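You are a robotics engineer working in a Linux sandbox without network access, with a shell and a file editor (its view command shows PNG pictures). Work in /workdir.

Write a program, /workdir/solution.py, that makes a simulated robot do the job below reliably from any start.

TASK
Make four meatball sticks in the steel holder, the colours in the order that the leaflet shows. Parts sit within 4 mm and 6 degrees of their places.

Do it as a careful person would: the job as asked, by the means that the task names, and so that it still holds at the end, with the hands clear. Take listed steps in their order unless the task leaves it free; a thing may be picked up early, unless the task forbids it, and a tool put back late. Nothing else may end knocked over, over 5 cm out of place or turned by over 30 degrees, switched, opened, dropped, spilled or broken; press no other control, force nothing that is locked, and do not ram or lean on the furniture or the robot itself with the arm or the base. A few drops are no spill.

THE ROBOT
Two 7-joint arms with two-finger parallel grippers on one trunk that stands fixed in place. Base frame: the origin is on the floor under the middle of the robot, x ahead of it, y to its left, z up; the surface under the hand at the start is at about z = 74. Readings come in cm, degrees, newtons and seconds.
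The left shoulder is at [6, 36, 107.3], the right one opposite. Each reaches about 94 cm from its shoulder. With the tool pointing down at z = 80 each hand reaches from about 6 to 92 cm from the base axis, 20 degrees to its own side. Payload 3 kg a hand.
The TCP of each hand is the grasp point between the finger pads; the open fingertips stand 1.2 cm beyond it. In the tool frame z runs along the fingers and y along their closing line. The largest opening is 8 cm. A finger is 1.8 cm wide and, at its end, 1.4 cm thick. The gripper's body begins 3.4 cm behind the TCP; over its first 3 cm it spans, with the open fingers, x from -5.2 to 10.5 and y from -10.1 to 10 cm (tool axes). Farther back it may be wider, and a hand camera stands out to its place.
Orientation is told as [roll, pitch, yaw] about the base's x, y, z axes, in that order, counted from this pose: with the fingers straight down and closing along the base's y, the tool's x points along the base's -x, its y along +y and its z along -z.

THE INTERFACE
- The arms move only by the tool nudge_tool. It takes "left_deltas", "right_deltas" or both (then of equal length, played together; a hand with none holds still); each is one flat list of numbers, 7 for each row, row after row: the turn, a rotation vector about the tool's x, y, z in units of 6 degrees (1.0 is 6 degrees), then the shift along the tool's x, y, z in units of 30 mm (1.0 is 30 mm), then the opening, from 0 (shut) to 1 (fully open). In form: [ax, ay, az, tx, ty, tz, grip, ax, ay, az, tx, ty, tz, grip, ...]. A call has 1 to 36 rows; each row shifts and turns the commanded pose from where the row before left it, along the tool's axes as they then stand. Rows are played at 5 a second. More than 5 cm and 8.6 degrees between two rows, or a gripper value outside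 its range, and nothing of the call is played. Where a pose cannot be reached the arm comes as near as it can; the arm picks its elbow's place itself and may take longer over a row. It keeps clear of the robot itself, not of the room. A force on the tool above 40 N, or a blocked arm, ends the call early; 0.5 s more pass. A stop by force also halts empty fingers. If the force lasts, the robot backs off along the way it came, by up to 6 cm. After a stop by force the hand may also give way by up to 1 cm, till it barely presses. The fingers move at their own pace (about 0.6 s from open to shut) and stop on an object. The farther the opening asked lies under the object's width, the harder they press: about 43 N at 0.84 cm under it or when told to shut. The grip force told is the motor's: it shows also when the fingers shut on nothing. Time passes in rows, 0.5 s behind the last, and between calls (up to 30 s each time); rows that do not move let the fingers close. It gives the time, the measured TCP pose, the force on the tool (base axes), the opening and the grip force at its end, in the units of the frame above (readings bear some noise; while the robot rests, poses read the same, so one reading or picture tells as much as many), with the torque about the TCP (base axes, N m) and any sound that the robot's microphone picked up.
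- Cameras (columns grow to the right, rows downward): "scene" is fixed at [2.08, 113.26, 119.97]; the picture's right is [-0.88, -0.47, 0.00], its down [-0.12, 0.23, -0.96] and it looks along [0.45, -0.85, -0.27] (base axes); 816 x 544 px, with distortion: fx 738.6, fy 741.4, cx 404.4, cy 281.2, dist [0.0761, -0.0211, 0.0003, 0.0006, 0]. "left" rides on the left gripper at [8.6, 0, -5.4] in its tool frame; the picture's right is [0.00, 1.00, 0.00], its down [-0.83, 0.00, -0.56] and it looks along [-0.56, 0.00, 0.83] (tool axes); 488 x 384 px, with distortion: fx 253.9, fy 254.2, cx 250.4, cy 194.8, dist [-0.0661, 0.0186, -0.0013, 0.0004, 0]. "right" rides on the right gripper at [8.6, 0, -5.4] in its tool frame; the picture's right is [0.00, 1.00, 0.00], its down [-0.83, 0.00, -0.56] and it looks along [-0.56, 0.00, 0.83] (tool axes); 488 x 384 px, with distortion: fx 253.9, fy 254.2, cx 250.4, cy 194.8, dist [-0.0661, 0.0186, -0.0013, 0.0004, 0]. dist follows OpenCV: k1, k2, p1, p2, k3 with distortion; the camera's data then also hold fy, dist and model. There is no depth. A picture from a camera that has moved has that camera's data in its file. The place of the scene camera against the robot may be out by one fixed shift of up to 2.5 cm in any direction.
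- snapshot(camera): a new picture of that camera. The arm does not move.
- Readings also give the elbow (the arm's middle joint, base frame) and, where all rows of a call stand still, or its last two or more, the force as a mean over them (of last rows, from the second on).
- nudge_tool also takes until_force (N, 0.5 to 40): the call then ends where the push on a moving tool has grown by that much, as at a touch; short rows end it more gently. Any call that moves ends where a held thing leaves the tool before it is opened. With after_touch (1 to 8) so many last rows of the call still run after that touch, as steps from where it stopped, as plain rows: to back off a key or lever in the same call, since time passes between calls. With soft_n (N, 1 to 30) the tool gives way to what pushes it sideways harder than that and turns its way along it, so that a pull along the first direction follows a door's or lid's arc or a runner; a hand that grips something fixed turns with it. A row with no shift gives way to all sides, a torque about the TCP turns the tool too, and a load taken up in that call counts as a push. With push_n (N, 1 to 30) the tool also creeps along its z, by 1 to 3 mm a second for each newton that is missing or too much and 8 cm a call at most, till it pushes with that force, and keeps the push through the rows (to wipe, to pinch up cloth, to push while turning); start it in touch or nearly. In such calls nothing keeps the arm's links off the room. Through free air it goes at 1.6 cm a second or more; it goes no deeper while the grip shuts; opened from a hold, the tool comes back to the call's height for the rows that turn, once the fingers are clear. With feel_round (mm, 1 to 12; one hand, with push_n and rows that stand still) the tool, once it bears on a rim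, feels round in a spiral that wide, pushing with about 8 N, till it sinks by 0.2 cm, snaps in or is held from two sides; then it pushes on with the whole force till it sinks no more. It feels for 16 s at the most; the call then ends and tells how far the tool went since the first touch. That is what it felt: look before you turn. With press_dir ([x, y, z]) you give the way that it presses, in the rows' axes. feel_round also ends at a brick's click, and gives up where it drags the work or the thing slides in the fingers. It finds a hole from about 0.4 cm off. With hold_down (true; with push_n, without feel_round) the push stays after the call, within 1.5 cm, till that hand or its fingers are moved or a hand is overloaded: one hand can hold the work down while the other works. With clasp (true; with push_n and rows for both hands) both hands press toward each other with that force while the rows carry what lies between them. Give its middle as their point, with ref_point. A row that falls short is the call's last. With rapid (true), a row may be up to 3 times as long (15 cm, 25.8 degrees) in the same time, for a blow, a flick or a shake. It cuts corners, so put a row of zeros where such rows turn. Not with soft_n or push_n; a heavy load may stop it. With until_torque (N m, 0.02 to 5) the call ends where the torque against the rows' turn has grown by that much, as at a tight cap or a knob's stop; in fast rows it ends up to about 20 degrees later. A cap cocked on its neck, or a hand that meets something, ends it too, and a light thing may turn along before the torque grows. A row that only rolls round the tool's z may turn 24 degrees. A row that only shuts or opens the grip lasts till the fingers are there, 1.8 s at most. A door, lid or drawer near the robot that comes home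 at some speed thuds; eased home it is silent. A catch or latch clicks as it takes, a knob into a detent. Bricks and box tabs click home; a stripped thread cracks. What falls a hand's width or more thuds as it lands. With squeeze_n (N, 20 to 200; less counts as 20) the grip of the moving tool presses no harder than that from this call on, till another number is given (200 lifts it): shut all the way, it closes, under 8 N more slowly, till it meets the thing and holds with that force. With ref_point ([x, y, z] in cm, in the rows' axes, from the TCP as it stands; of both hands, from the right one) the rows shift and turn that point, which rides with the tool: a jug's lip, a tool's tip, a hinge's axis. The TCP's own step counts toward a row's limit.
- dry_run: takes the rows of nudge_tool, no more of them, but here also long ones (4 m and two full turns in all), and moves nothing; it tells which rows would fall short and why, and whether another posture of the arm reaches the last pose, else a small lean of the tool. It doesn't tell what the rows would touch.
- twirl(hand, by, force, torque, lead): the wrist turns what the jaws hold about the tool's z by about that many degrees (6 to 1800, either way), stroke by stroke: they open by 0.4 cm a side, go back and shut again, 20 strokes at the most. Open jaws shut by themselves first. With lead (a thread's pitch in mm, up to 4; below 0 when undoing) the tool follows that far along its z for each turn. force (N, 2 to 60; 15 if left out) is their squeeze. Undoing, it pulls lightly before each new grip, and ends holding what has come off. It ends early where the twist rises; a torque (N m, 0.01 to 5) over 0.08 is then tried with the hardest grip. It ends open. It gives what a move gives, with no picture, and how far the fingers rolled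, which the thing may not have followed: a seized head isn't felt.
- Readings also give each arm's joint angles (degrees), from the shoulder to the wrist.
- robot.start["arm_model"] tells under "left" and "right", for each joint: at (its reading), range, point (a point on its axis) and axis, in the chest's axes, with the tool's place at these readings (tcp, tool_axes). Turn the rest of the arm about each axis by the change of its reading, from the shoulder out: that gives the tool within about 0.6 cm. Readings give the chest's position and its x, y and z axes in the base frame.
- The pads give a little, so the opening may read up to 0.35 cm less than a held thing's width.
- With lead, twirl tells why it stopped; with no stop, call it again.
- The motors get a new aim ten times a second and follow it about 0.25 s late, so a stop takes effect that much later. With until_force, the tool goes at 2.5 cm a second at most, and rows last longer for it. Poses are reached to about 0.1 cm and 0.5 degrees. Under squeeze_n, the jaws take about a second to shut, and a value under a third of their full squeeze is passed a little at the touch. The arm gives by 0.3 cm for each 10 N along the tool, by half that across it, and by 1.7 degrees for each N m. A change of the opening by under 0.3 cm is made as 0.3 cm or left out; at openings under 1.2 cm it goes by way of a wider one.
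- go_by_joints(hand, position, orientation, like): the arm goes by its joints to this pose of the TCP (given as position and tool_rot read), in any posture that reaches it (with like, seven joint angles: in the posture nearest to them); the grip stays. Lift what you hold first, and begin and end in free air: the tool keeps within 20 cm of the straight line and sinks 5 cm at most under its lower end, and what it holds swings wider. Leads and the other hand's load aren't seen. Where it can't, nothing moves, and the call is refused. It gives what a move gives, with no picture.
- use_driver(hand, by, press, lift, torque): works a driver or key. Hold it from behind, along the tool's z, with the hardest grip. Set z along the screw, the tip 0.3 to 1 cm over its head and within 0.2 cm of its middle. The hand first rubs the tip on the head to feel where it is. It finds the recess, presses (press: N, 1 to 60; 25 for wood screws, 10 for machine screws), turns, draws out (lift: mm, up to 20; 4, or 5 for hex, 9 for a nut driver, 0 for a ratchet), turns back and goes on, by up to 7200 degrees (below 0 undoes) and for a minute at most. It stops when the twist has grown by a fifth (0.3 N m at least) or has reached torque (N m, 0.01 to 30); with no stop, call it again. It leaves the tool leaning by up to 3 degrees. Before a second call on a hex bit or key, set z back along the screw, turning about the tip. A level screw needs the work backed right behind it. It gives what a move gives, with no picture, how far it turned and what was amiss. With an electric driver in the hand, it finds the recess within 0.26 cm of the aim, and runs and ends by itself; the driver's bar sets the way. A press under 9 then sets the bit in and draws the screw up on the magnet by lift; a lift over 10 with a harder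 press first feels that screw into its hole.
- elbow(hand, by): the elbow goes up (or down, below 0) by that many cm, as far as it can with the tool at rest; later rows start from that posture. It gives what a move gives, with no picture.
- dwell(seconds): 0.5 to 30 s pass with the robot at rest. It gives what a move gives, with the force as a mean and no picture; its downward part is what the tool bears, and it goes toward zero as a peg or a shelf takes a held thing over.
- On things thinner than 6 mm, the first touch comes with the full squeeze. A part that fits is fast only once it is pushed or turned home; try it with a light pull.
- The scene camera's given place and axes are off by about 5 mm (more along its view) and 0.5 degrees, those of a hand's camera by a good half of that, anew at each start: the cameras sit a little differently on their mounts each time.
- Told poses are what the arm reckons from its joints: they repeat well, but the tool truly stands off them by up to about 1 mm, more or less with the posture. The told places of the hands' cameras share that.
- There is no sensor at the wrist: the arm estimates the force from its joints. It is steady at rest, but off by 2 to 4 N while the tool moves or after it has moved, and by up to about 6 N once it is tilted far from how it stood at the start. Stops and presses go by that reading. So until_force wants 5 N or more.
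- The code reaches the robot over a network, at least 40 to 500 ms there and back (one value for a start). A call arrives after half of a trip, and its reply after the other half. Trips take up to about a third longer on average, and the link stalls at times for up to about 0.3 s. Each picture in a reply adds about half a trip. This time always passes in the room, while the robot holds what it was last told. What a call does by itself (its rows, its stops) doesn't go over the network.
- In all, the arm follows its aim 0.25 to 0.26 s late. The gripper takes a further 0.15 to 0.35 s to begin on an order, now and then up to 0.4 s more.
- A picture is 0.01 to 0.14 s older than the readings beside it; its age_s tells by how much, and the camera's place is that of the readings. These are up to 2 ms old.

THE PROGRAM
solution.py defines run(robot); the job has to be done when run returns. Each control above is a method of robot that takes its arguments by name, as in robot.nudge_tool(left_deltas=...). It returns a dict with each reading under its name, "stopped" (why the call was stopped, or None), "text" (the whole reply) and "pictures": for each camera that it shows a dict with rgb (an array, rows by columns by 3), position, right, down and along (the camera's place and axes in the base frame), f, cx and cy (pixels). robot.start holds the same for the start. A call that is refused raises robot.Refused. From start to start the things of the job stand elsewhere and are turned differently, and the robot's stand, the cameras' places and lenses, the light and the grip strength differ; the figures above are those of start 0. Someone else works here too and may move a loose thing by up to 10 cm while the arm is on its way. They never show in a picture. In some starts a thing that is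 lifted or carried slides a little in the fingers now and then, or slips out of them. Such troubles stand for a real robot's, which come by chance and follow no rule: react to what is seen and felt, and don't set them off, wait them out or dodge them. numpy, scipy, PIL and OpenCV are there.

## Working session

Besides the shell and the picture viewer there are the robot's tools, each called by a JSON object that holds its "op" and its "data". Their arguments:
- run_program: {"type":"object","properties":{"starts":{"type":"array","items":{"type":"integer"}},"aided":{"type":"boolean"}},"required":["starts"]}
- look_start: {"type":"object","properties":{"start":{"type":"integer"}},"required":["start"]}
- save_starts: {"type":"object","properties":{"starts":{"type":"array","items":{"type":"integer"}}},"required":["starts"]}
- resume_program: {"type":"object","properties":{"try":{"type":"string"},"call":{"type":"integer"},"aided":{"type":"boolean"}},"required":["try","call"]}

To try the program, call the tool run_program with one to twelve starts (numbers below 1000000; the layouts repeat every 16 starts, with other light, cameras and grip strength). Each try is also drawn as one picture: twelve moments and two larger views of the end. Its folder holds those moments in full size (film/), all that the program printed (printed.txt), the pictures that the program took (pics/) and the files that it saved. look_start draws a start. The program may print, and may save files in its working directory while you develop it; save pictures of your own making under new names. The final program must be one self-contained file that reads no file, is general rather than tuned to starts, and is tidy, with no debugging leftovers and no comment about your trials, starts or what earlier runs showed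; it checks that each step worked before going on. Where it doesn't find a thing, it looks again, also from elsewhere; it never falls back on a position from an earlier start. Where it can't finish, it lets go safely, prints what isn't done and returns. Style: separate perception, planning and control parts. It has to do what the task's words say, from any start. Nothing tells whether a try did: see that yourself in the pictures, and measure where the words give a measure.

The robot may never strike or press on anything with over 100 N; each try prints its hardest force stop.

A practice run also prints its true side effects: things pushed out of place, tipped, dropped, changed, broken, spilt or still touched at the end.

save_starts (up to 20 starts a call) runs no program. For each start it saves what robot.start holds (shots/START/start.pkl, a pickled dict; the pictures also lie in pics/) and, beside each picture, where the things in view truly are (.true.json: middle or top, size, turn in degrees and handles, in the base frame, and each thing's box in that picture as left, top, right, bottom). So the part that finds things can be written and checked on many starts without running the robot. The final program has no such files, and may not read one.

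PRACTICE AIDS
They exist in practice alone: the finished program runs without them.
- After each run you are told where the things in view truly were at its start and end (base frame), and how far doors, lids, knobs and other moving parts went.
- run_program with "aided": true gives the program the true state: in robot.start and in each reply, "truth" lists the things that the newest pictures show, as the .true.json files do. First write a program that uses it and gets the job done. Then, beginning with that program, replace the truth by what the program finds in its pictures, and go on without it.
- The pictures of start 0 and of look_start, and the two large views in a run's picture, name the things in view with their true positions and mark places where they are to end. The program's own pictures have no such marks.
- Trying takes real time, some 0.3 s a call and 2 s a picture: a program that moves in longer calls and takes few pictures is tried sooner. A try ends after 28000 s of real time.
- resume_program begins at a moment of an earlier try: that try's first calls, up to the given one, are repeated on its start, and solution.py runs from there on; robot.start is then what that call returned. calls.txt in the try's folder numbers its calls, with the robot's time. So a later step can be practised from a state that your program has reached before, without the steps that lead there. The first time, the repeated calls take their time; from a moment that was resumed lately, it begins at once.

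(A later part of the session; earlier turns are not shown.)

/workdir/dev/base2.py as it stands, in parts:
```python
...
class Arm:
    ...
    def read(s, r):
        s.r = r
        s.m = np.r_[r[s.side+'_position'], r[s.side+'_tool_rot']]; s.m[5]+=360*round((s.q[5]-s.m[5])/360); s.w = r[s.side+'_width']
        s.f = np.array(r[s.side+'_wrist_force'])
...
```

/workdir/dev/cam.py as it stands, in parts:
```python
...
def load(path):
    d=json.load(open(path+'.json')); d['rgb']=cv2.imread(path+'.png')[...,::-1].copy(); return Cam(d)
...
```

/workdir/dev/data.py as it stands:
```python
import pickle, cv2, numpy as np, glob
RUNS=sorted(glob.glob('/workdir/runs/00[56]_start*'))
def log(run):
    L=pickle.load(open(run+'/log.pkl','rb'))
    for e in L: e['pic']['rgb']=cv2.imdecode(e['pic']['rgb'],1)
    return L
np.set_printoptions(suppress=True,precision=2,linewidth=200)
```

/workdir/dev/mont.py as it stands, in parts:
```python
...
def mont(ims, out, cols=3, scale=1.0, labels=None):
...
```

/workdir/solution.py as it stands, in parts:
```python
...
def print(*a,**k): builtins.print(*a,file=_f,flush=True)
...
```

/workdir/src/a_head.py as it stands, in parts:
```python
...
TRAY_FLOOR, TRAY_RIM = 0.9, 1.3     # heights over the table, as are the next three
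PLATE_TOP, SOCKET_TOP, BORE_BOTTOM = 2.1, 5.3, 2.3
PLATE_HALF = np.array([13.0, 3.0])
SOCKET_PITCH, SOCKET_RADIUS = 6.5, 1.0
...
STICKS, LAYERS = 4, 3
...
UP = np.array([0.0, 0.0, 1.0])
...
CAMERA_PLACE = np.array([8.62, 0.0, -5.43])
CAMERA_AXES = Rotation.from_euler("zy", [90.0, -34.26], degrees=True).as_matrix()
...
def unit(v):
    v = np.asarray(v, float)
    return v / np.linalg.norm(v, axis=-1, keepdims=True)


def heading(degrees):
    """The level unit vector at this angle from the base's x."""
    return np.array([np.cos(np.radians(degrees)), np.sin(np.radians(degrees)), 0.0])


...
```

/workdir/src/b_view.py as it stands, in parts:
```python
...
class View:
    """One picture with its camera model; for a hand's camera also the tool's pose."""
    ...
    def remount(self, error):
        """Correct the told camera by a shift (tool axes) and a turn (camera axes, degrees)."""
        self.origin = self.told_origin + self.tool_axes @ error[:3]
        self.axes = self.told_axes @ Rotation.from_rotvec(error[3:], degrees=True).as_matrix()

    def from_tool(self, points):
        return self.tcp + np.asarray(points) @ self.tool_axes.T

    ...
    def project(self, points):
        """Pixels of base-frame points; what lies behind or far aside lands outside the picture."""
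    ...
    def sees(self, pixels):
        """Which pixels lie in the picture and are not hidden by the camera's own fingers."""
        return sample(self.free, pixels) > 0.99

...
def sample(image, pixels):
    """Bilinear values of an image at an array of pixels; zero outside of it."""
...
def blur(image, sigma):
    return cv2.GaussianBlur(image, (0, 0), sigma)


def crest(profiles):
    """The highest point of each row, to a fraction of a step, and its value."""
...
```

View /workdir/v/m.png

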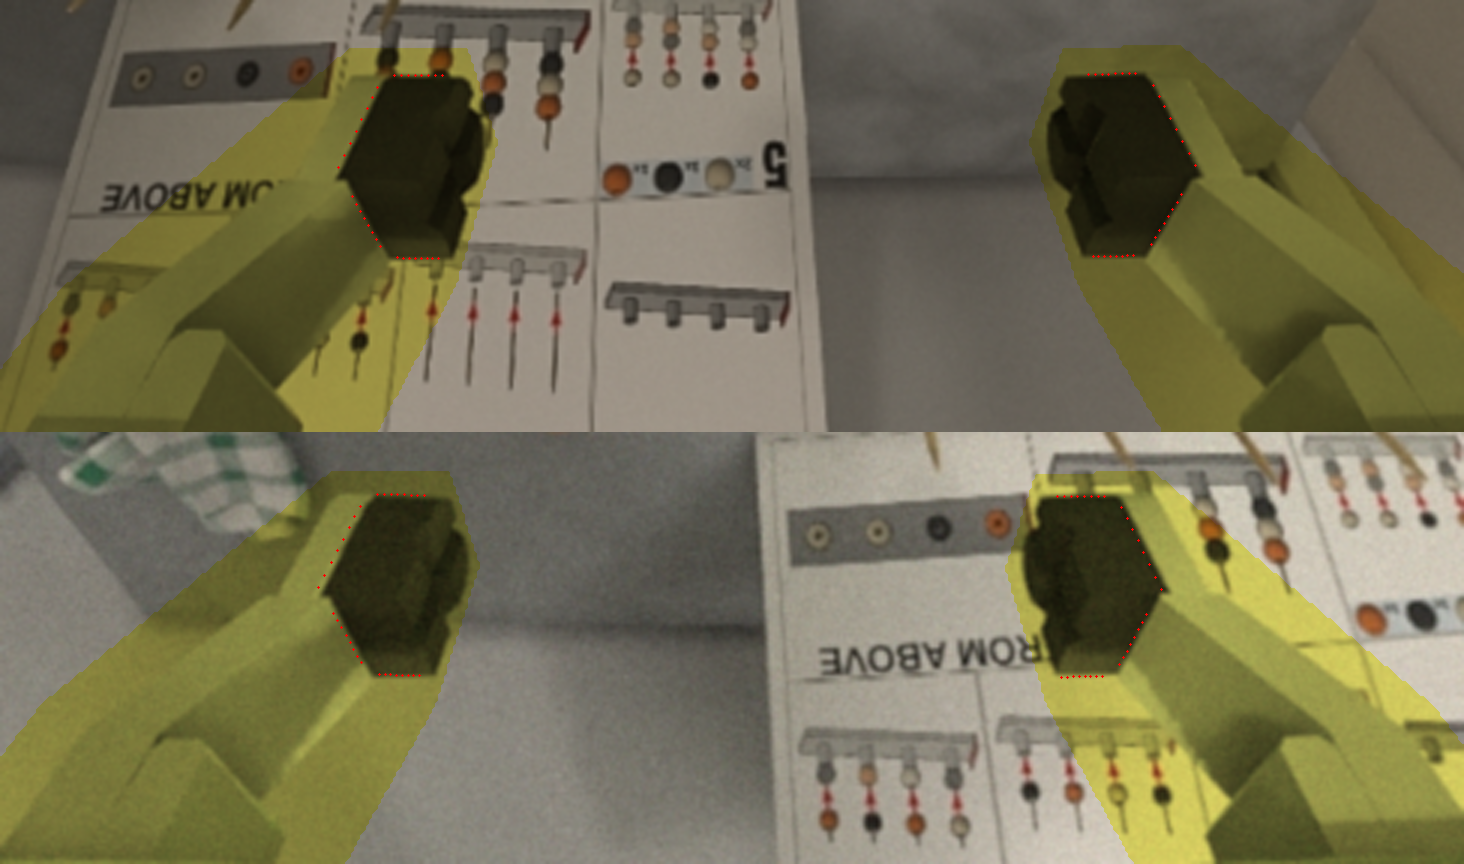

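```bash
cd /workdir; cat > src/c_calib.py <<'EOF'

# ---- a hand camera's mount, from the finger pads ---------------------------------------

def pad_edges(opening):
    """Points on the edges of the two black pads, and their outward normals (tool frame)."""
    front, end, back, top, waist = 0.875, 0.96, 0.93, -0.54, 0.83
    edges = [((front, 0.15, end), (front, back - 0.15, end), (0, 0, 1)),
             ((front, back, end - 0.2), (front, back, top + 0.15), (0, 1, 0)),
             ((-front, 0.15, top), (-front, waist - 0.15, top), (-1, 0, 0)),
             ((0.5, waist, top), (-0.6, waist, top), (0, 1, 0))]
    points = np.array([np.linspace(a, b, 8) for a, b, _ in edges]) + [0, opening / 2, 0]
    normals = np.array([[normal] for *_, normal in edges], float)
    mirror = [1, -1, 1]
    return np.r_[points, points * mirror], np.r_[normals, normals * mirror]


def calibrate_mount(views):
    """The mount error that lays the pads' model over the pads in pictures of one hand's camera.

    Gives the error and how far the edges then still miss, in cm.
    """
    steps = np.arange(-0.9, 0.91, 0.075)
    shifts = np.array(list(itertools.product(steps, repeat=3)))
    contrast = np.zeros(len(shifts))
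    for view in views:
        view.remount(np.zeros(6))
        image = blur(np.log(view.rgb.mean(2) + 5), 1.2)
        points, normals = pad_edges(view.opening)
        for way in (-1, 1):
            probe = (points + 0.12 * way * normals)[:, ::3].reshape(-1, 3)
            contrast += way * sample(image, view.project(view.from_tool(probe - shifts[:, None]))).sum(1)
    error = np.r_[shifts[contrast.argmax()], 0, 0, 0]

    for reach in (0.2, 0.12):
        offsets, seen = np.linspace(-reach, reach, 21), []
        for view in views:
            view.remount(error)
            points, normals = pad_edges(view.opening)
            probe = points[:, :, None] + normals[:, :, None] * offsets[:, None]
            profiles = sample(blur(view.rgb.mean(2), 0.8), view.project(view.from_tool(probe)))
            at, _ = crest(np.gradient(profiles.mean(1), axis=1))
            edge = points + normals * np.interp(at, range(len(offsets)), offsets)[:, None, None]
            ends = view.project(view.from_tool(edge[:, [0, -1]]))
            normal = unit(ends[:, 1] - ends[:, 0])[:, ::-1] * [1, -1]
            seen.append((view, points.mean(1), ends.mean(1), normal))

        def misses(error):
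            gaps = []
            for view, points, pixels, normal in seen:
                view.remount(error)
                gaps.append(((view.project(view.from_tool(points)) - pixels) * normal).sum(1))
            return np.concatenate(gaps)

        error = least_squares(lambda e: np.r_[misses(e), e[3:] * [6, 6, 1]], error,
                              loss="cauchy", f_scale=0.5).x
    return error, np.median(np.abs(misses(error))) * np.linalg.norm(CAMERA_PLACE) / views[0].matrix[0, 0]

EOF
cat > dev/e4.py <<'EOF'
import sys,time; sys.path.insert(0,'/workdir/dev')
from data import *; from mont import mont
for f in ['src/a_head.py','src/b_view.py','src/c_calib.py']: exec(open('/workdir/'+f).read())
M=pickle.load(open('/workdir/v/mounts.pkl','rb')); C={}
def tcp_err(e):
    R=CAMERA_AXES@Rotation.from_rotvec(e[3:],degrees=True).as_matrix()@CAMERA_AXES.T
    return CAMERA_PLACE+e[:3]+R@(-CAMERA_PLACE)
D=[]
for run in RUNS:
    L=log(run)
    for side in('left','right'):
        E=[e for e in L if e['side']==side]
        o=[e for e in E if e['w']>7][:2]; h=[e for e in E if 1<e['w']<5][:2]; s=[e for e in E if e['w']<1]
        t=time.time(); e1,r1=calibrate_mount([View(e['pic'],e['w']) for e in o+h]); t=time.time()-t
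        e2,r2=calibrate_mount([View(e['pic'],e['w']) for e in o])
        e3,r3=calibrate_mount([View(e['pic'],e['w']) for e in o+s])
        C[run,side]=e1; D.append([tcp_err(x)-tcp_err(M[run,side]) for x in(e1,e2,e3)])
        print(run[-7:],side,e1,'%.3f %.3f %.3f'%(r1,r2,r3),np.array(D[-1]).ravel(),'%.1f'%t)
print(np.mean(D,0),np.std(D,0)); pickle.dump(C,open('/workdir/v/calib.pkl','wb'))
EOF
python3 dev/e4.py
```

```text
_start1 left [-0.08 -0.19 -0.07 -0.    0.01  0.01] 0.004 0.004 0.007 [ 0.01 -0.01 -0.02  0.01 -0.01 -0.01  0.01 -0.01 -0.01] 0.3
_start1 right [-0.06  0.11 -0.28 -0.01  0.    0.14] 0.007 0.003 0.004 [-0.02 -0.05 -0.06 -0.02 -0.05 -0.06 -0.02 -0.05 -0.06] 0.2
_start9 left [-0.01 -0.13  0.22 -0.    0.04  0.16] 0.007 0.005 0.007 [ 0.    0.03  0.01  0.    0.04  0.02 -0.    0.04  0.01] 0.3
_start9 right [-0.25  0.01  0.38  0.    0.02  0.25] 0.006 0.004 0.009 [-0.04 -0.04 -0.01 -0.04 -0.04 -0.   -0.04 -0.04 -0.  ] 0.3
start10 left [ 0.11  0.21  0.05  0.01 -0.    0.08] 0.004 0.005 0.009 [0.01 0.04 0.05 0.01 0.04 0.05 0.01 0.04 0.05] 0.3
start10 right [-0.07  0.1  -0.24 -0.    0.02  0.05] 0.007 0.004 0.007 [-0.01  0.06 -0.02 -0.01  0.06 -0.02 -0.01  0.06 -0.02] 0.2
start14 left [-0.1   0.32  0.24  0.01 -0.02 -0.29] 0.006 0.003 0.008 [-0.02 -0.03 -0.01 -0.01 -0.03 -0.01 -0.01 -0.04 -0.01] 0.2
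start14 right [ 0.19 -0.17 -0.36 -0.01 -0.01 -0.12] 0.008 0.005 0.008 [ 0.04 -0.07 -0.08  0.04 -0.07 -0.07  0.05 -0.07 -0.07] 0.2
start15 left [ 0.07  0.22 -0.38 -0.    0.02  0.26] 0.007 0.004 0.006 [-0.02 -0.02  0.05 -0.03 -0.02  0.05 -0.03 -0.02  0.05] 0.3
start15 right [-0.36  0.03 -0.12 -0.01  0.02  0.29] 0.010 0.009 0.014 [-0.04 -0.02 -0.06 -0.04 -0.02 -0.05 -0.04 -0.02 -0.05] 0.3
start29 left [-0.28  0.35  0.25 -0.    0.01  0.01] 0.004 0.004 0.005 [-0.15  0.14  0.08 -0.15  0.14  0.09 -0.15  0.14  0.09] 0.2
start29 right [-0.08  0.33 -0.21 -0.    0.04  0.19] 0.009 0.006 0.006 [-0.06 -0.01 -0.05 -0.07  0.   -0.05 -0.07  0.   -0.05] 0.2
_start5 left [-0.42  0.4   0.05  0.    0.02 -0.02] 0.009 0.004 0.008 [ 0.01  0.04  0.06 -0.    0.05  0.06 -0.    0.05  0.06] 0.2
_start5 right [-0.12 -0.13  0.11 -0.    0.01  0.01] 0.006 0.004 0.006 [-0.01 -0.    0.07 -0.01  0.    0.08 -0.01  0.    0.08] 0.3
_start6 left [ 0.17 -0.19 -0.17 -0.   -0.01  0.13] 0.006 0.003 0.010 [-0.03 -0.02  0.07 -0.03 -0.02  0.08 -0.03 -0.03  0.08] 0.2
_start6 right [ 0.02 -0.18 -0.22  0.   -0.    0.03] 0.007 0.007 0.011 [0.01 0.19 0.05 0.01 0.19 0.06 0.01 0.19 0.05] 0.2
[[-0.02  0.01  0.01]
 [-0.02  0.02  0.01]
 [-0.02  0.02  0.01]] [[0.04 0.07 0.05]
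 [0.04 0.07 0.05]
 [0.04 0.07 0.05]]
```

```bash
cd /workdir; cat > src/d_holder.py <<'EOF'

# ---- tray and holder -----------------------------------------------------------------

@dataclass
class Frame:
    """A level frame: a thing's middle, the way of its long side, and its half sizes."""
    origin: np.ndarray
    yaw: float
    half: np.ndarray

    @property
    def axes(self):
        return np.array([heading(self.yaw), heading(self.yaw + 90), UP]).T

    def outer(self, local):
        return self.origin + np.asarray(local) @ self.axes.T

    def inner(self, points):
        return (np.asarray(points) - self.origin) @ self.axes

    def outside(self, points):
        """How far the points lie outside the outline, seen from above (below 0: inside)."""
        return (np.abs(self.inner(points)[..., :2]) - self.half).max(-1)


def is_green(rgb):
    return (rgb[..., 1] > 1.3 * rgb[..., 0]) & (rgb[..., 1] > 1.15 * rgb[..., 2]) & (rgb[..., 1] > 25)


def is_red(rgb):
    return (rgb[..., 0] > 2.0 * rgb[..., 1]) & (rgb[..., 0] > 1.8 * rgb[..., 2]) & (rgb[..., 0] > 30)


def plan_view(views, test, z):
    """A grid of points at level z and the share of the views in which each passes a colour test."""
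    x, y = np.meshgrid(np.arange(25, 110, 0.25), np.arange(-80, 80, 0.25), indexing="ij")
    points = np.dstack([x, y, np.full(x.shape, z)])
    passed, seen = np.zeros(x.shape), np.zeros(x.shape)
    for view in views:
        pixels = view.project(points)
        weight = view.sees(pixels) / np.linalg.norm(points - view.origin, axis=2) ** 3
        passed += weight * sample(test(blur(view.rgb, 1.0)).astype(np.float32), pixels)
        seen += weight
    return points, np.where(seen > 0, passed / np.maximum(seen, 1e-12), np.nan)


def largest_patch(points, mask, width):
    """The box round the largest part of a mask that is at least this wide, or None."""
    brush = cv2.getStructuringElement(cv2.MORPH_ELLIPSE, (int(4 * width) | 1,) * 2)
    labels, count = ndimage.label(cv2.morphologyEx(mask.astype(np.uint8), cv2.MORPH_OPEN, brush))
    if count == 0:
        return None
    patch = points[labels == np.bincount(labels.ravel())[1:].argmax() + 1]
    middle, size, yaw = cv2.minAreaRect(patch[:, :2].astype(np.float32))
    yaw = (yaw + (90 if size[1] > size[0] else 0)) % 180
    return Frame(np.r_[middle, patch[0, 2]], yaw, np.array(sorted(size, reverse=True)) / 2)


def find_tray(views, table_z):
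    points, green = plan_view(views, is_green, table_z + TRAY_FLOOR)
    tray = largest_patch(points, green > 0.5, 2.0)
    return tray if tray is not None and tray.half[0] > PLATE_HALF[0] else None


def find_holder(views, tray, table_z):
    """The holder's frame, on its plate, with the long axis toward the red end; or None."""
    points, green = plan_view(views, is_green, table_z + PLATE_TOP)
    on_tray = tray.outside(points) < -1.5
    holder = largest_patch(points, (green < 0.5) & on_tray, 4.0)
    if holder is None or np.abs(holder.half - PLATE_HALF).max() > 2.5:
        return None
    _, red = plan_view(views, is_red, table_z + PLATE_TOP + 0.5)
    along = holder.inner(points[(red > 0.3) & (holder.outside(points) < 2.0)])[:, 0]
    if len(along) < 20:
        return None
    if np.median(along) < 0:
        holder.yaw -= 180
    holder.half = PLATE_HALF
    return fit_holder(views, holder, reaches=(1.5, 0.6, 0.3))


def fit_holder(views, holder, reaches=(0.4, 0.25), keep_level=False):
    """Fit the holder's plate to its edges in the pictures; None if they are not found."""
    length, width = PLATE_HALF
    sides = [((t, way * width, 0), (0, way, 0)) for way in (-1, 1) for t in np.linspace(-12.3, 12.3, 42)]
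    ends = [((way * length, t, 0), (way, 0, 0)) for way in (-1, 1) for t in np.linspace(-2.5, 2.5, 14)]
    local, normals = np.array(sides + ends, float).transpose(1, 0, 2)
    for reach in reaches:
        offsets, origins, rays, which = np.linspace(-reach, reach, 31), [], [], []
        for view in views:
            pixels = view.project(holder.outer(local[:, None] + normals[:, None] * offsets[:, None]))
            blue = sample(blur(view.rgb[..., 2], 0.8), pixels)
            at, _ = crest(-np.gradient(blue, axis=1))
            use = view.sees(pixels).all(1) & (blue[:, 0] > 1.3 * blue[:, -1])
            edge = local + normals * np.interp(at, range(len(offsets)), offsets)[:, None]
            rays += list(unit(holder.outer(edge[use]) - view.origin))
            origins += [view.origin] * use.sum()
            which += list(np.flatnonzero(use))
        which, rays, origins = np.array(which), np.array(rays), np.array(origins)
        if len(which) < 40 or (which >= len(sides)).sum() < 6:
            return None

        def misses(p):
            hit = origins + rays * ((p[2] - origins[:, 2]) / rays[:, 2])[:, None]
            return ((Frame(p[:3], p[3], PLATE_HALF).inner(hit) - local[which]) * normals[which]).sum(1)

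        start = np.r_[holder.origin, holder.yaw]
        stiffness = np.array([0.01, 0.01, 1.0 if keep_level else 0.01, 0.01])
        best = least_squares(lambda p: np.r_[misses(p), (p - start) * stiffness], start,
                             loss="cauchy", f_scale=reach / 6).x
        holder = Frame(best[:3], best[3], PLATE_HALF)
    return holder if np.median(np.abs(misses(best))) < 0.12 else None


def socket_top(holder, index):
    """The middle of a socket's mouth; sockets count from the red end."""
    return holder.outer([((STICKS - 1) / 2 - index) * SOCKET_PITCH, 0, SOCKET_TOP - PLATE_TOP])

EOF
cat > dev/e5.py <<'EOF'
import sys,time; sys.path.insert(0,'/workdir/dev')
from data import *; from mont import mont
for f in ['src/a_head.py','src/b_view.py','src/c_calib.py','src/d_holder.py']: exec(open('/workdir/'+f).read())
C=pickle.load(open('/workdir/v/calib.pkl','rb')); ims=[]; H={}
for run in RUNS:
    L=log(run); s=int(run.split('start')[1])%16
    st=pickle.load(open(f'/workdir/shots/{s}/start.pkl','rb'))
    V=lambda tags,sides=('left','right'):[View(e['pic'],e['w'],C[run,e['side']]) for e in L if e['tag'] in tags and e['side'] in sides]
    t0=find_tray([View(st['pictures']['scene'])]+V(['open0']),74)
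    t=find_tray(V(['survey']),74); h=find_holder(V(['survey']),t,74)
    print(run[-7:],'t0',t0.origin[:2],round(t0.yaw),t0.half,'tray',t.origin[:2],'%.1f'%t.yaw,t.half,'H',h.origin,'%.2f'%h.yaw,end=' ')
    for sd in('left','right'):
        g=fit_holder(V(['holder'],[sd]),h); print(g.origin,'%.2f'%g.yaw,end=' '); H[run,sd]=(g.origin,g.yaw)
    print()
    v=V(['holder'],['right'])[0]
    for i in(1,2):
        c=socket_top(g,i); u=v.project(c).round().astype(int); im=cv2.resize(v.picture['rgb'][u[1]-22:u[1]+23,u[0]-22:u[0]+23,::-1],None,fx=5,fy=5,interpolation=cv2.INTER_CUBIC)
        for r in(1,0.55):
            for p in v.project(c+r*np.array([heading(a) for a in range(0,360,30)])): cv2.circle(im,tuple(((p-u+22)*5+2).round().astype(int)),1,(0,0,255),-1)
        ims.append(im)
mont(ims,'/workdir/v/m.png',8); pickle.dump(H,open('/workdir/v/holders.pkl','wb'))
EOF
python3 dev/e5.py
```

```text
_start1 t0 [64.   -0.12] 90 [32.88 12.5 ] tray [64.   -0.12] 90.0 [32.88 12.5 ] H [60.61 -0.03 76.14] 90.03 [60.65 -0.07 75.94] 90.11 [60.6   0.11 76.02] 89.70 
_start9 t0 [ 69.38 -15.13] 90 [32.87 12.62] tray [ 69.37 -15.13] 90.0 [32.87 12.37] H [ 65.87 -14.98  76.02] 90.22 [ 65.83 -15.    75.88] 89.76 [ 65.97 -15.11  75.22] 89.85 
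start10 t0 [69.5  -4.75] 90 [33.25 12.75] tray [69.5  -4.88] 90.0 [33.12 12.5 ] H [65.93 -4.8  75.99] 90.07 [66.01 -4.86 75.58] 90.30 [65.81 -4.78 75.98] 89.81 
start14 t0 [64.12 -5.  ] 90 [33.   12.62] tray [64.25 -5.  ] 90.0 [33.  12.5] H [60.73 -4.89 75.98] 89.95 [60.8  -5.   75.67] 90.15 [60.63 -4.95 75.92] 90.08 
start15 t0 [ 63.88 -10.13] 90 [33.12 12.62] tray [ 64.   -10.25] 90.0 [33.  12.5] H [ 60.48 -10.12  76.07] 89.96 [ 60.56 -10.01  75.71] 89.82 [ 60.54 -10.02  76.09] 89.45 Traceback (most recent call last):
  File "/workdir/dev/e5.py", line 11, in <module>
    print(run[-7:],'t0',t0.origin[:2],round(t0.yaw),t0.half,'tray',t.origin[:2],'%.1f'%t.yaw,t.half,'H',h.origin,'%.2f'%h.yaw,end=' ')
                                                                                                        ^^^^^^^^
AttributeError: 'NoneType' object has no attribute 'origin'
```

View /workdir/v/m.png

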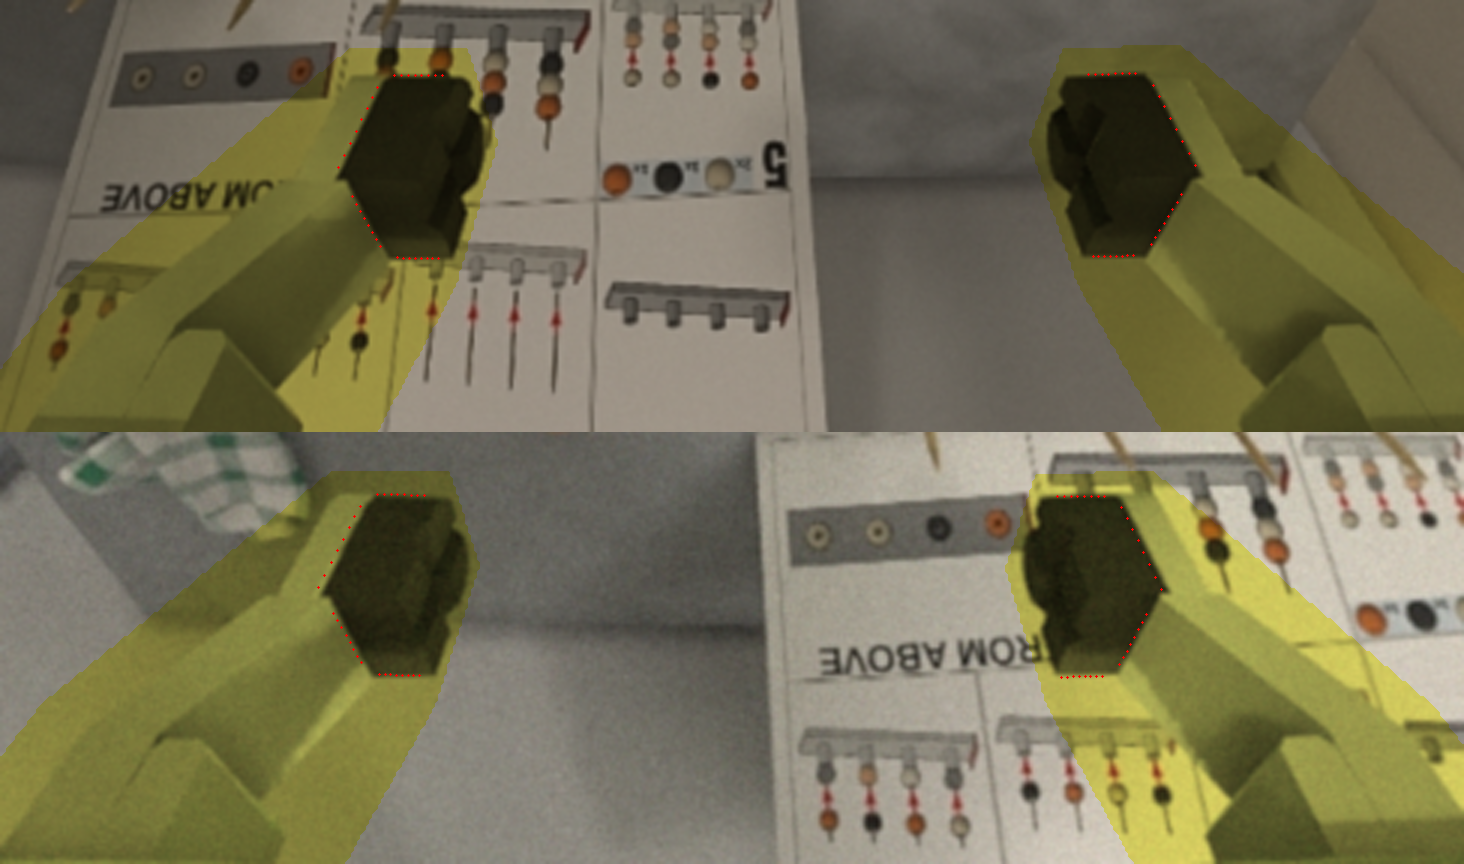

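```bash
cd /workdir; cat > dev/e6.py <<'EOF'
import sys,time; sys.path.insert(0,'/workdir/dev')
from data import *; from mont import mont
for f in ['src/a_head.py','src/b_view.py','src/c_calib.py','src/d_holder.py']: exec(open('/workdir/'+f).read())
C=pickle.load(open('/workdir/v/calib.pkl','rb')); ims=[]
for run,sd in((RUNS[5],'left'),(RUNS[1],'right'),(RUNS[2],'left')):
    L=log(run)
    V=lambda tags,sides=('left','right'):[View(e['pic'],e['w'],C[run,e['side']]) for e in L if e['tag'] in tags and e['side'] in sides]
    p,g=plan_view(V(['survey']),is_green,76.1)
    ims.append(cv2.resize((np.nan_to_num(g)*255).astype(np.uint8)[80:260,100:420],None,fx=2,fy=2))
    for v in V(['holder'],[sd]): ims.append(cv2.resize(v.picture['rgb'][40:220,70:390,::-1],None,fx=2,fy=2,interpolation=cv2.INTER_CUBIC))
mont(ims,'/workdir/v/m.png',3)
EOF
python3 dev/e6.py
```

```text
(no output)
```

View /workdir/v/m.png

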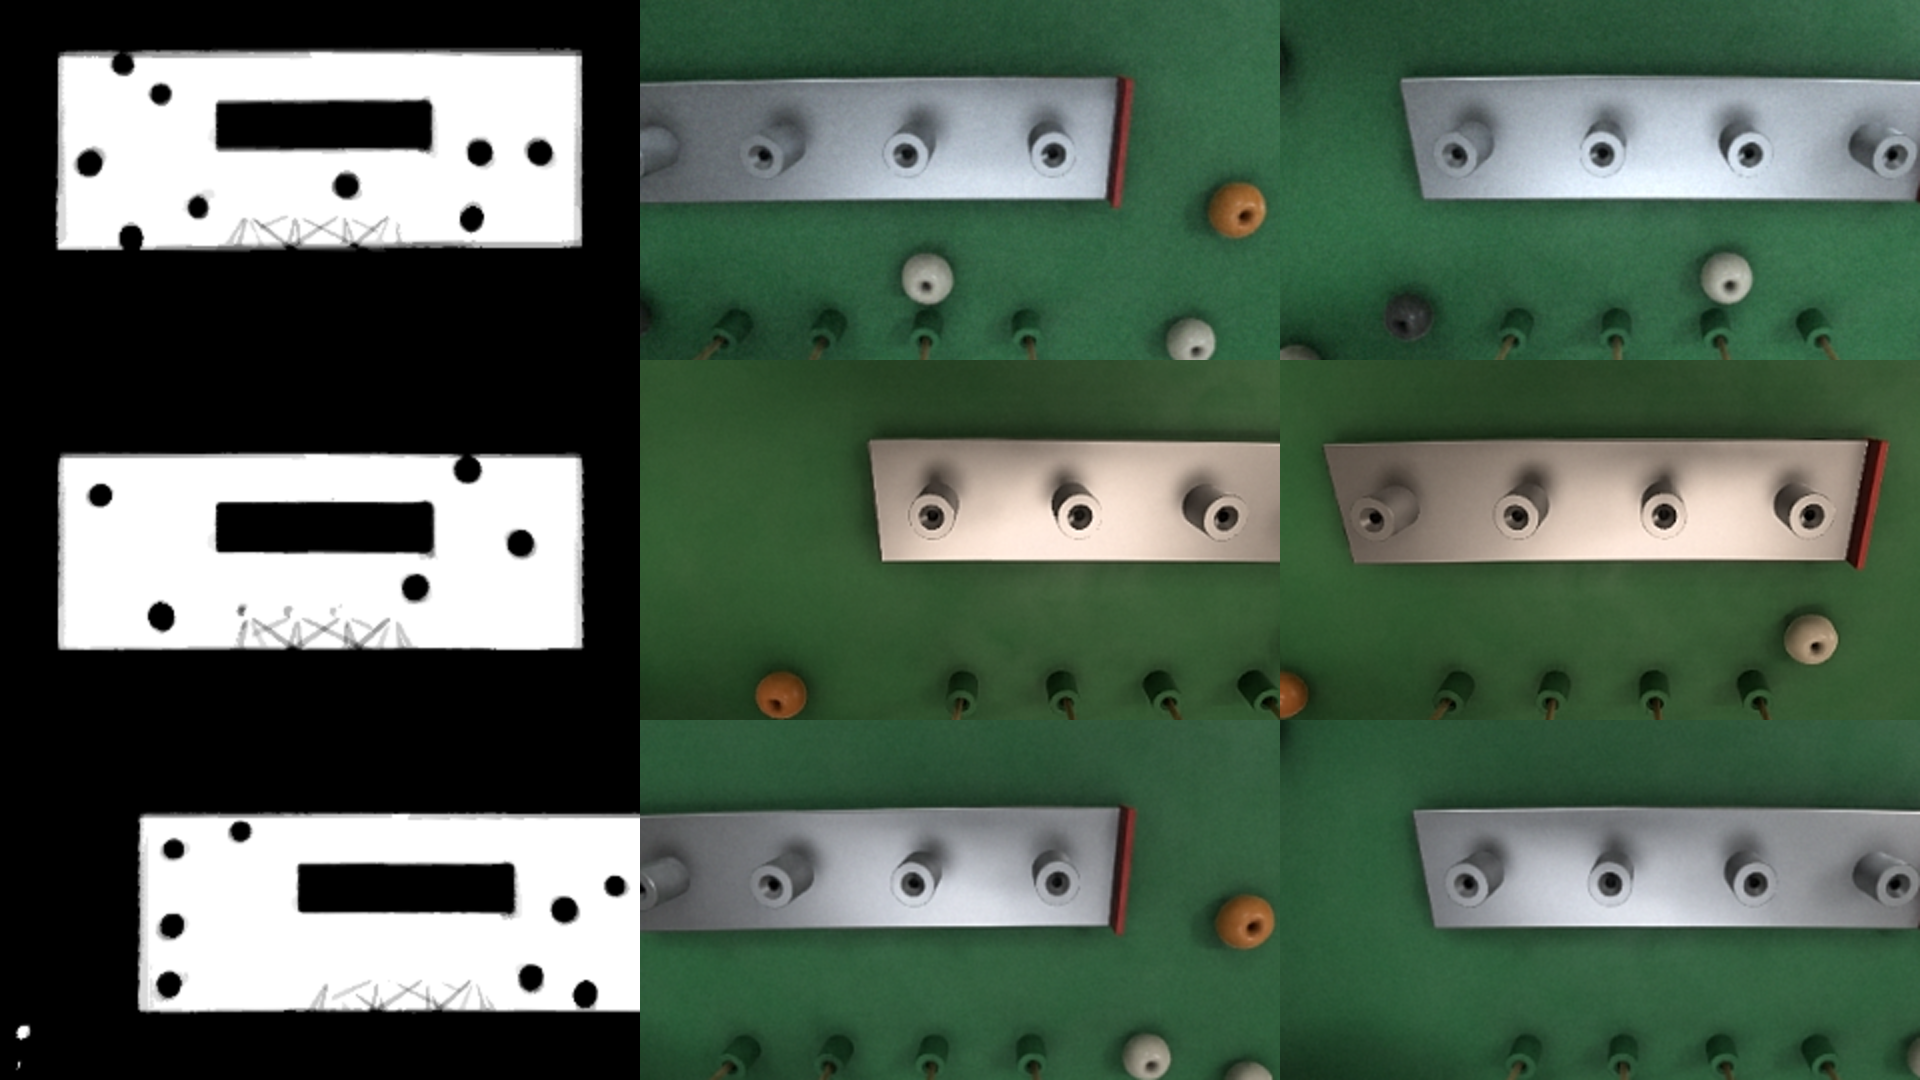

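```bash
cd /workdir; ls; ls src dev runs; cat src/a_head.py src/b_view.py
```

```text
dev
pics
runs
shots
solution.py
src
start0
v
dev:
base.py
base2.py
cam.py
data.py
e1.py
e2.py
e3.py
e4.py
e5.py
e6.py
mont.py
p_ball.py
t1.py
t2.py

runs:
002_start14
003_start0
004_start0
005_start1
005_start9
006_start10
006_start14
006_start15
006_start29
006_start5
006_start6

src:
a_head.py
b_view.py
c_calib.py
d_holder.py
"""Make four meatball sticks in the steel holder, in the leaflet's order of colours.

Parts: geometry, perception, planning, control, and the job that ties them together.
Lengths are in cm and angles in degrees. A pose is [x, y, z, roll, pitch, yaw] in the base frame.
"""
import itertools
from dataclasses import dataclass, field

import cv2
import numpy as np
from scipy import ndimage
from scipy.optimize import least_squares, minimize
from scipy.spatial.transform import Rotation

# ======================================================================================
# Geometry: sizes of the parts and of the robot, and small helpers
# ======================================================================================

TABLE_Z = 74.0                      # nominal; the true level is measured from the holder
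TRAY_FLOOR, TRAY_RIM = 0.9, 1.3     # heights over the table, as are the next three
PLATE_TOP, SOCKET_TOP, BORE_BOTTOM = 2.1, 5.3, 2.3
PLATE_HALF = np.array([13.0, 3.0])
SOCKET_PITCH, SOCKET_RADIUS = 6.5, 1.0
STICK_LENGTH, STICK_RADIUS = 14.0, 0.2
BALL_RADIUS, BALL_HALF, MOUTH_RADIUS = 1.4, 1.2, 0.45
STICKS, LAYERS = 4, 3
PRAWN, FISH, BLACK = "prawn ball", "fish ball", "black meatball"

UP = np.array([0.0, 0.0, 1.0])
TOOL_DOWN = np.diag([-1.0, 1.0, -1.0])
CAMERA_PLACE = np.array([8.62, 0.0, -5.43])
CAMERA_AXES = Rotation.from_euler("zy", [90.0, -34.26], degrees=True).as_matrix()
SHOULDER = {"left": np.array([6.0, 36.0, 107.3]), "right": np.array([6.0, -36.0, 107.3])}


def unit(v):
    v = np.asarray(v, float)
    return v / np.linalg.norm(v, axis=-1, keepdims=True)


def heading(degrees):
    """The level unit vector at this angle from the base's x."""
    return np.array([np.cos(np.radians(degrees)), np.sin(np.radians(degrees)), 0.0])


def bearing(v):
    return np.degrees(np.arctan2(v[1], v[0]))


def angle_between(a, b):
    return np.degrees(np.arccos(np.clip(np.dot(unit(a), unit(b)), -1, 1)))


def across(v):
    """Two unit vectors square to v (or to each row of v) and to each other."""
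    first = unit(np.cross(v, [0.31, 0.95, 0.02]))
    return first, np.cross(unit(v), first)


def axes_of(pose):
    """The tool's axes, as columns, at this pose."""
    return Rotation.from_euler("xyz", pose[3:], degrees=True).as_matrix() @ TOOL_DOWN


def make_pose(place, yaw=0.0, pitch=0.0):
    return np.array([*place, 0.0, pitch, yaw], float)


def shifted(pose, shift):
    return np.r_[pose[:3] + shift, pose[3:]]


def box_corners(low, high):
    return np.array(list(itertools.product(*zip(low, high))), float)


# ======================================================================================
# Perception
# ======================================================================================

class View:
    """One picture with its camera model; for a hand's camera also the tool's pose."""

    def __init__(self, picture, opening=None, mount_error=np.zeros(6)):
        self.picture, self.opening = picture, opening
        self.rgb = picture["rgb"].astype(np.float32)
        self.matrix = np.array([[picture["f"], 0, picture["cx"]],
                                [0, picture.get("fy", picture["f"]), picture["cy"]], [0, 0, 1.0]])
        self.dist = np.asarray(picture.get("dist", np.zeros(5)), float)
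        self.told_origin = np.asarray(picture["position"], float)
        self.told_axes = np.array([picture["right"], picture["down"], picture["along"]], float).T
        self.tool_axes = self.told_axes @ CAMERA_AXES.T
        self.tcp = self.told_origin - self.tool_axes @ CAMERA_PLACE
        self.remount(mount_error)
        self.free = self._free_of_fingers()

    def remount(self, error):
        """Correct the told camera by a shift (tool axes) and a turn (camera axes, degrees)."""
        self.origin = self.told_origin + self.tool_axes @ error[:3]
        self.axes = self.told_axes @ Rotation.from_rotvec(error[3:], degrees=True).as_matrix()

    def from_tool(self, points):
        return self.tcp + np.asarray(points) @ self.tool_axes.T

    def to_tool(self, points):
        return (np.asarray(points) - self.tcp) @ self.tool_axes

    def project(self, points):
        """Pixels of base-frame points; what lies behind or far aside lands outside the picture."""
        q = (np.asarray(points) - self.origin) @ self.axes
        depth = np.maximum(q[..., 2], 1e-3)
        x, y = np.clip(q[..., 0] / depth, -1.7, 1.7), np.clip(q[..., 1] / depth, -1.7, 1.7)
        k1, k2, p1, p2, k3 = self.dist
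        r2 = x * x + y * y
        gain = 1 + r2 * (k1 + r2 * (k2 + r2 * k3))
        u = x * gain + 2 * p1 * x * y + p2 * (r2 + 2 * x * x)
        v = y * gain + p1 * (r2 + 2 * y * y) + 2 * p2 * x * y
        return np.stack([u, v], -1) * np.diag(self.matrix)[:2] + self.matrix[:2, 2]

    def rays(self, pixels):
        pixels = np.asarray(pixels, float)
        flat = cv2.undistortPointsIter(pixels.reshape(-1, 1, 2), self.matrix, self.dist, None, None,
                                       (cv2.TERM_CRITERIA_COUNT, 12, 0))[:, 0]
        return unit(np.c_[flat, np.ones(len(flat))] @ self.axes.T).reshape(*pixels.shape[:-1], 3)

    def on_level(self, pixels, z):
        """Where the pixels' rays meet the level z; rays that don't go down end far away."""
        rays = self.rays(pixels)
        return self.origin + rays * ((z - self.origin[2]) / np.minimum(rays[..., 2:], -0.02))

    def sees(self, pixels):
        """Which pixels lie in the picture and are not hidden by the camera's own fingers."""
        return sample(self.free, pixels) > 0.99

    def _free_of_fingers(self):
        free = np.ones(self.rgb.shape[:2], np.float32)
        if self.opening is not None:
            half = self.opening / 2
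            for side in (-1, 1):
                tip = box_corners([-1.0, half - 0.1, -0.8], [1.0, half + 1.5, 1.3])
                root = box_corners([-1.1, half + 0.6, -3.6], [1.2, half + 2.9, -2.0])
                pixels = self.project(self.from_tool(np.r_[tip, root] * [1, side, 1]))
                cv2.fillConvexPoly(free, cv2.convexHull(np.round(pixels).astype(np.int32)), 0)
        return free


def sample(image, pixels):
    """Bilinear values of an image at an array of pixels; zero outside of it."""
    flat = np.asarray(pixels, np.float32).reshape(-1, 2)
    count = len(flat)
    grid = np.pad(flat, ((0, -count % 512), (0, 0))).reshape(-1, 512, 2)
    values = cv2.remap(image, grid, None, cv2.INTER_LINEAR)
    return values.reshape(-1, *image.shape[2:])[:count].reshape(*np.shape(pixels)[:-1], *image.shape[2:])


def blur(image, sigma):
    return cv2.GaussianBlur(image, (0, 0), sigma)


def crest(profiles):
    """The highest point of each row, to a fraction of a step, and its value."""
    rows = np.arange(len(profiles))
    at = profiles[:, 1:-1].argmax(1) + 1
    before, top, after = (profiles[rows, at + k] for k in (-1, 0, 1))
    bend = np.minimum(before - 2 * top + after, -1e-9)
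    return at + np.clip((before - after) / (2 * bend), -1, 1), top


def peaks(score, spacing, least):
    """Indices of the local maxima of a map that pass a least value, best first."""
    found = np.argwhere((score == ndimage.maximum_filter(score, spacing)) & (score > least))
    return found[np.argsort(-score[tuple(found.T)])]
```

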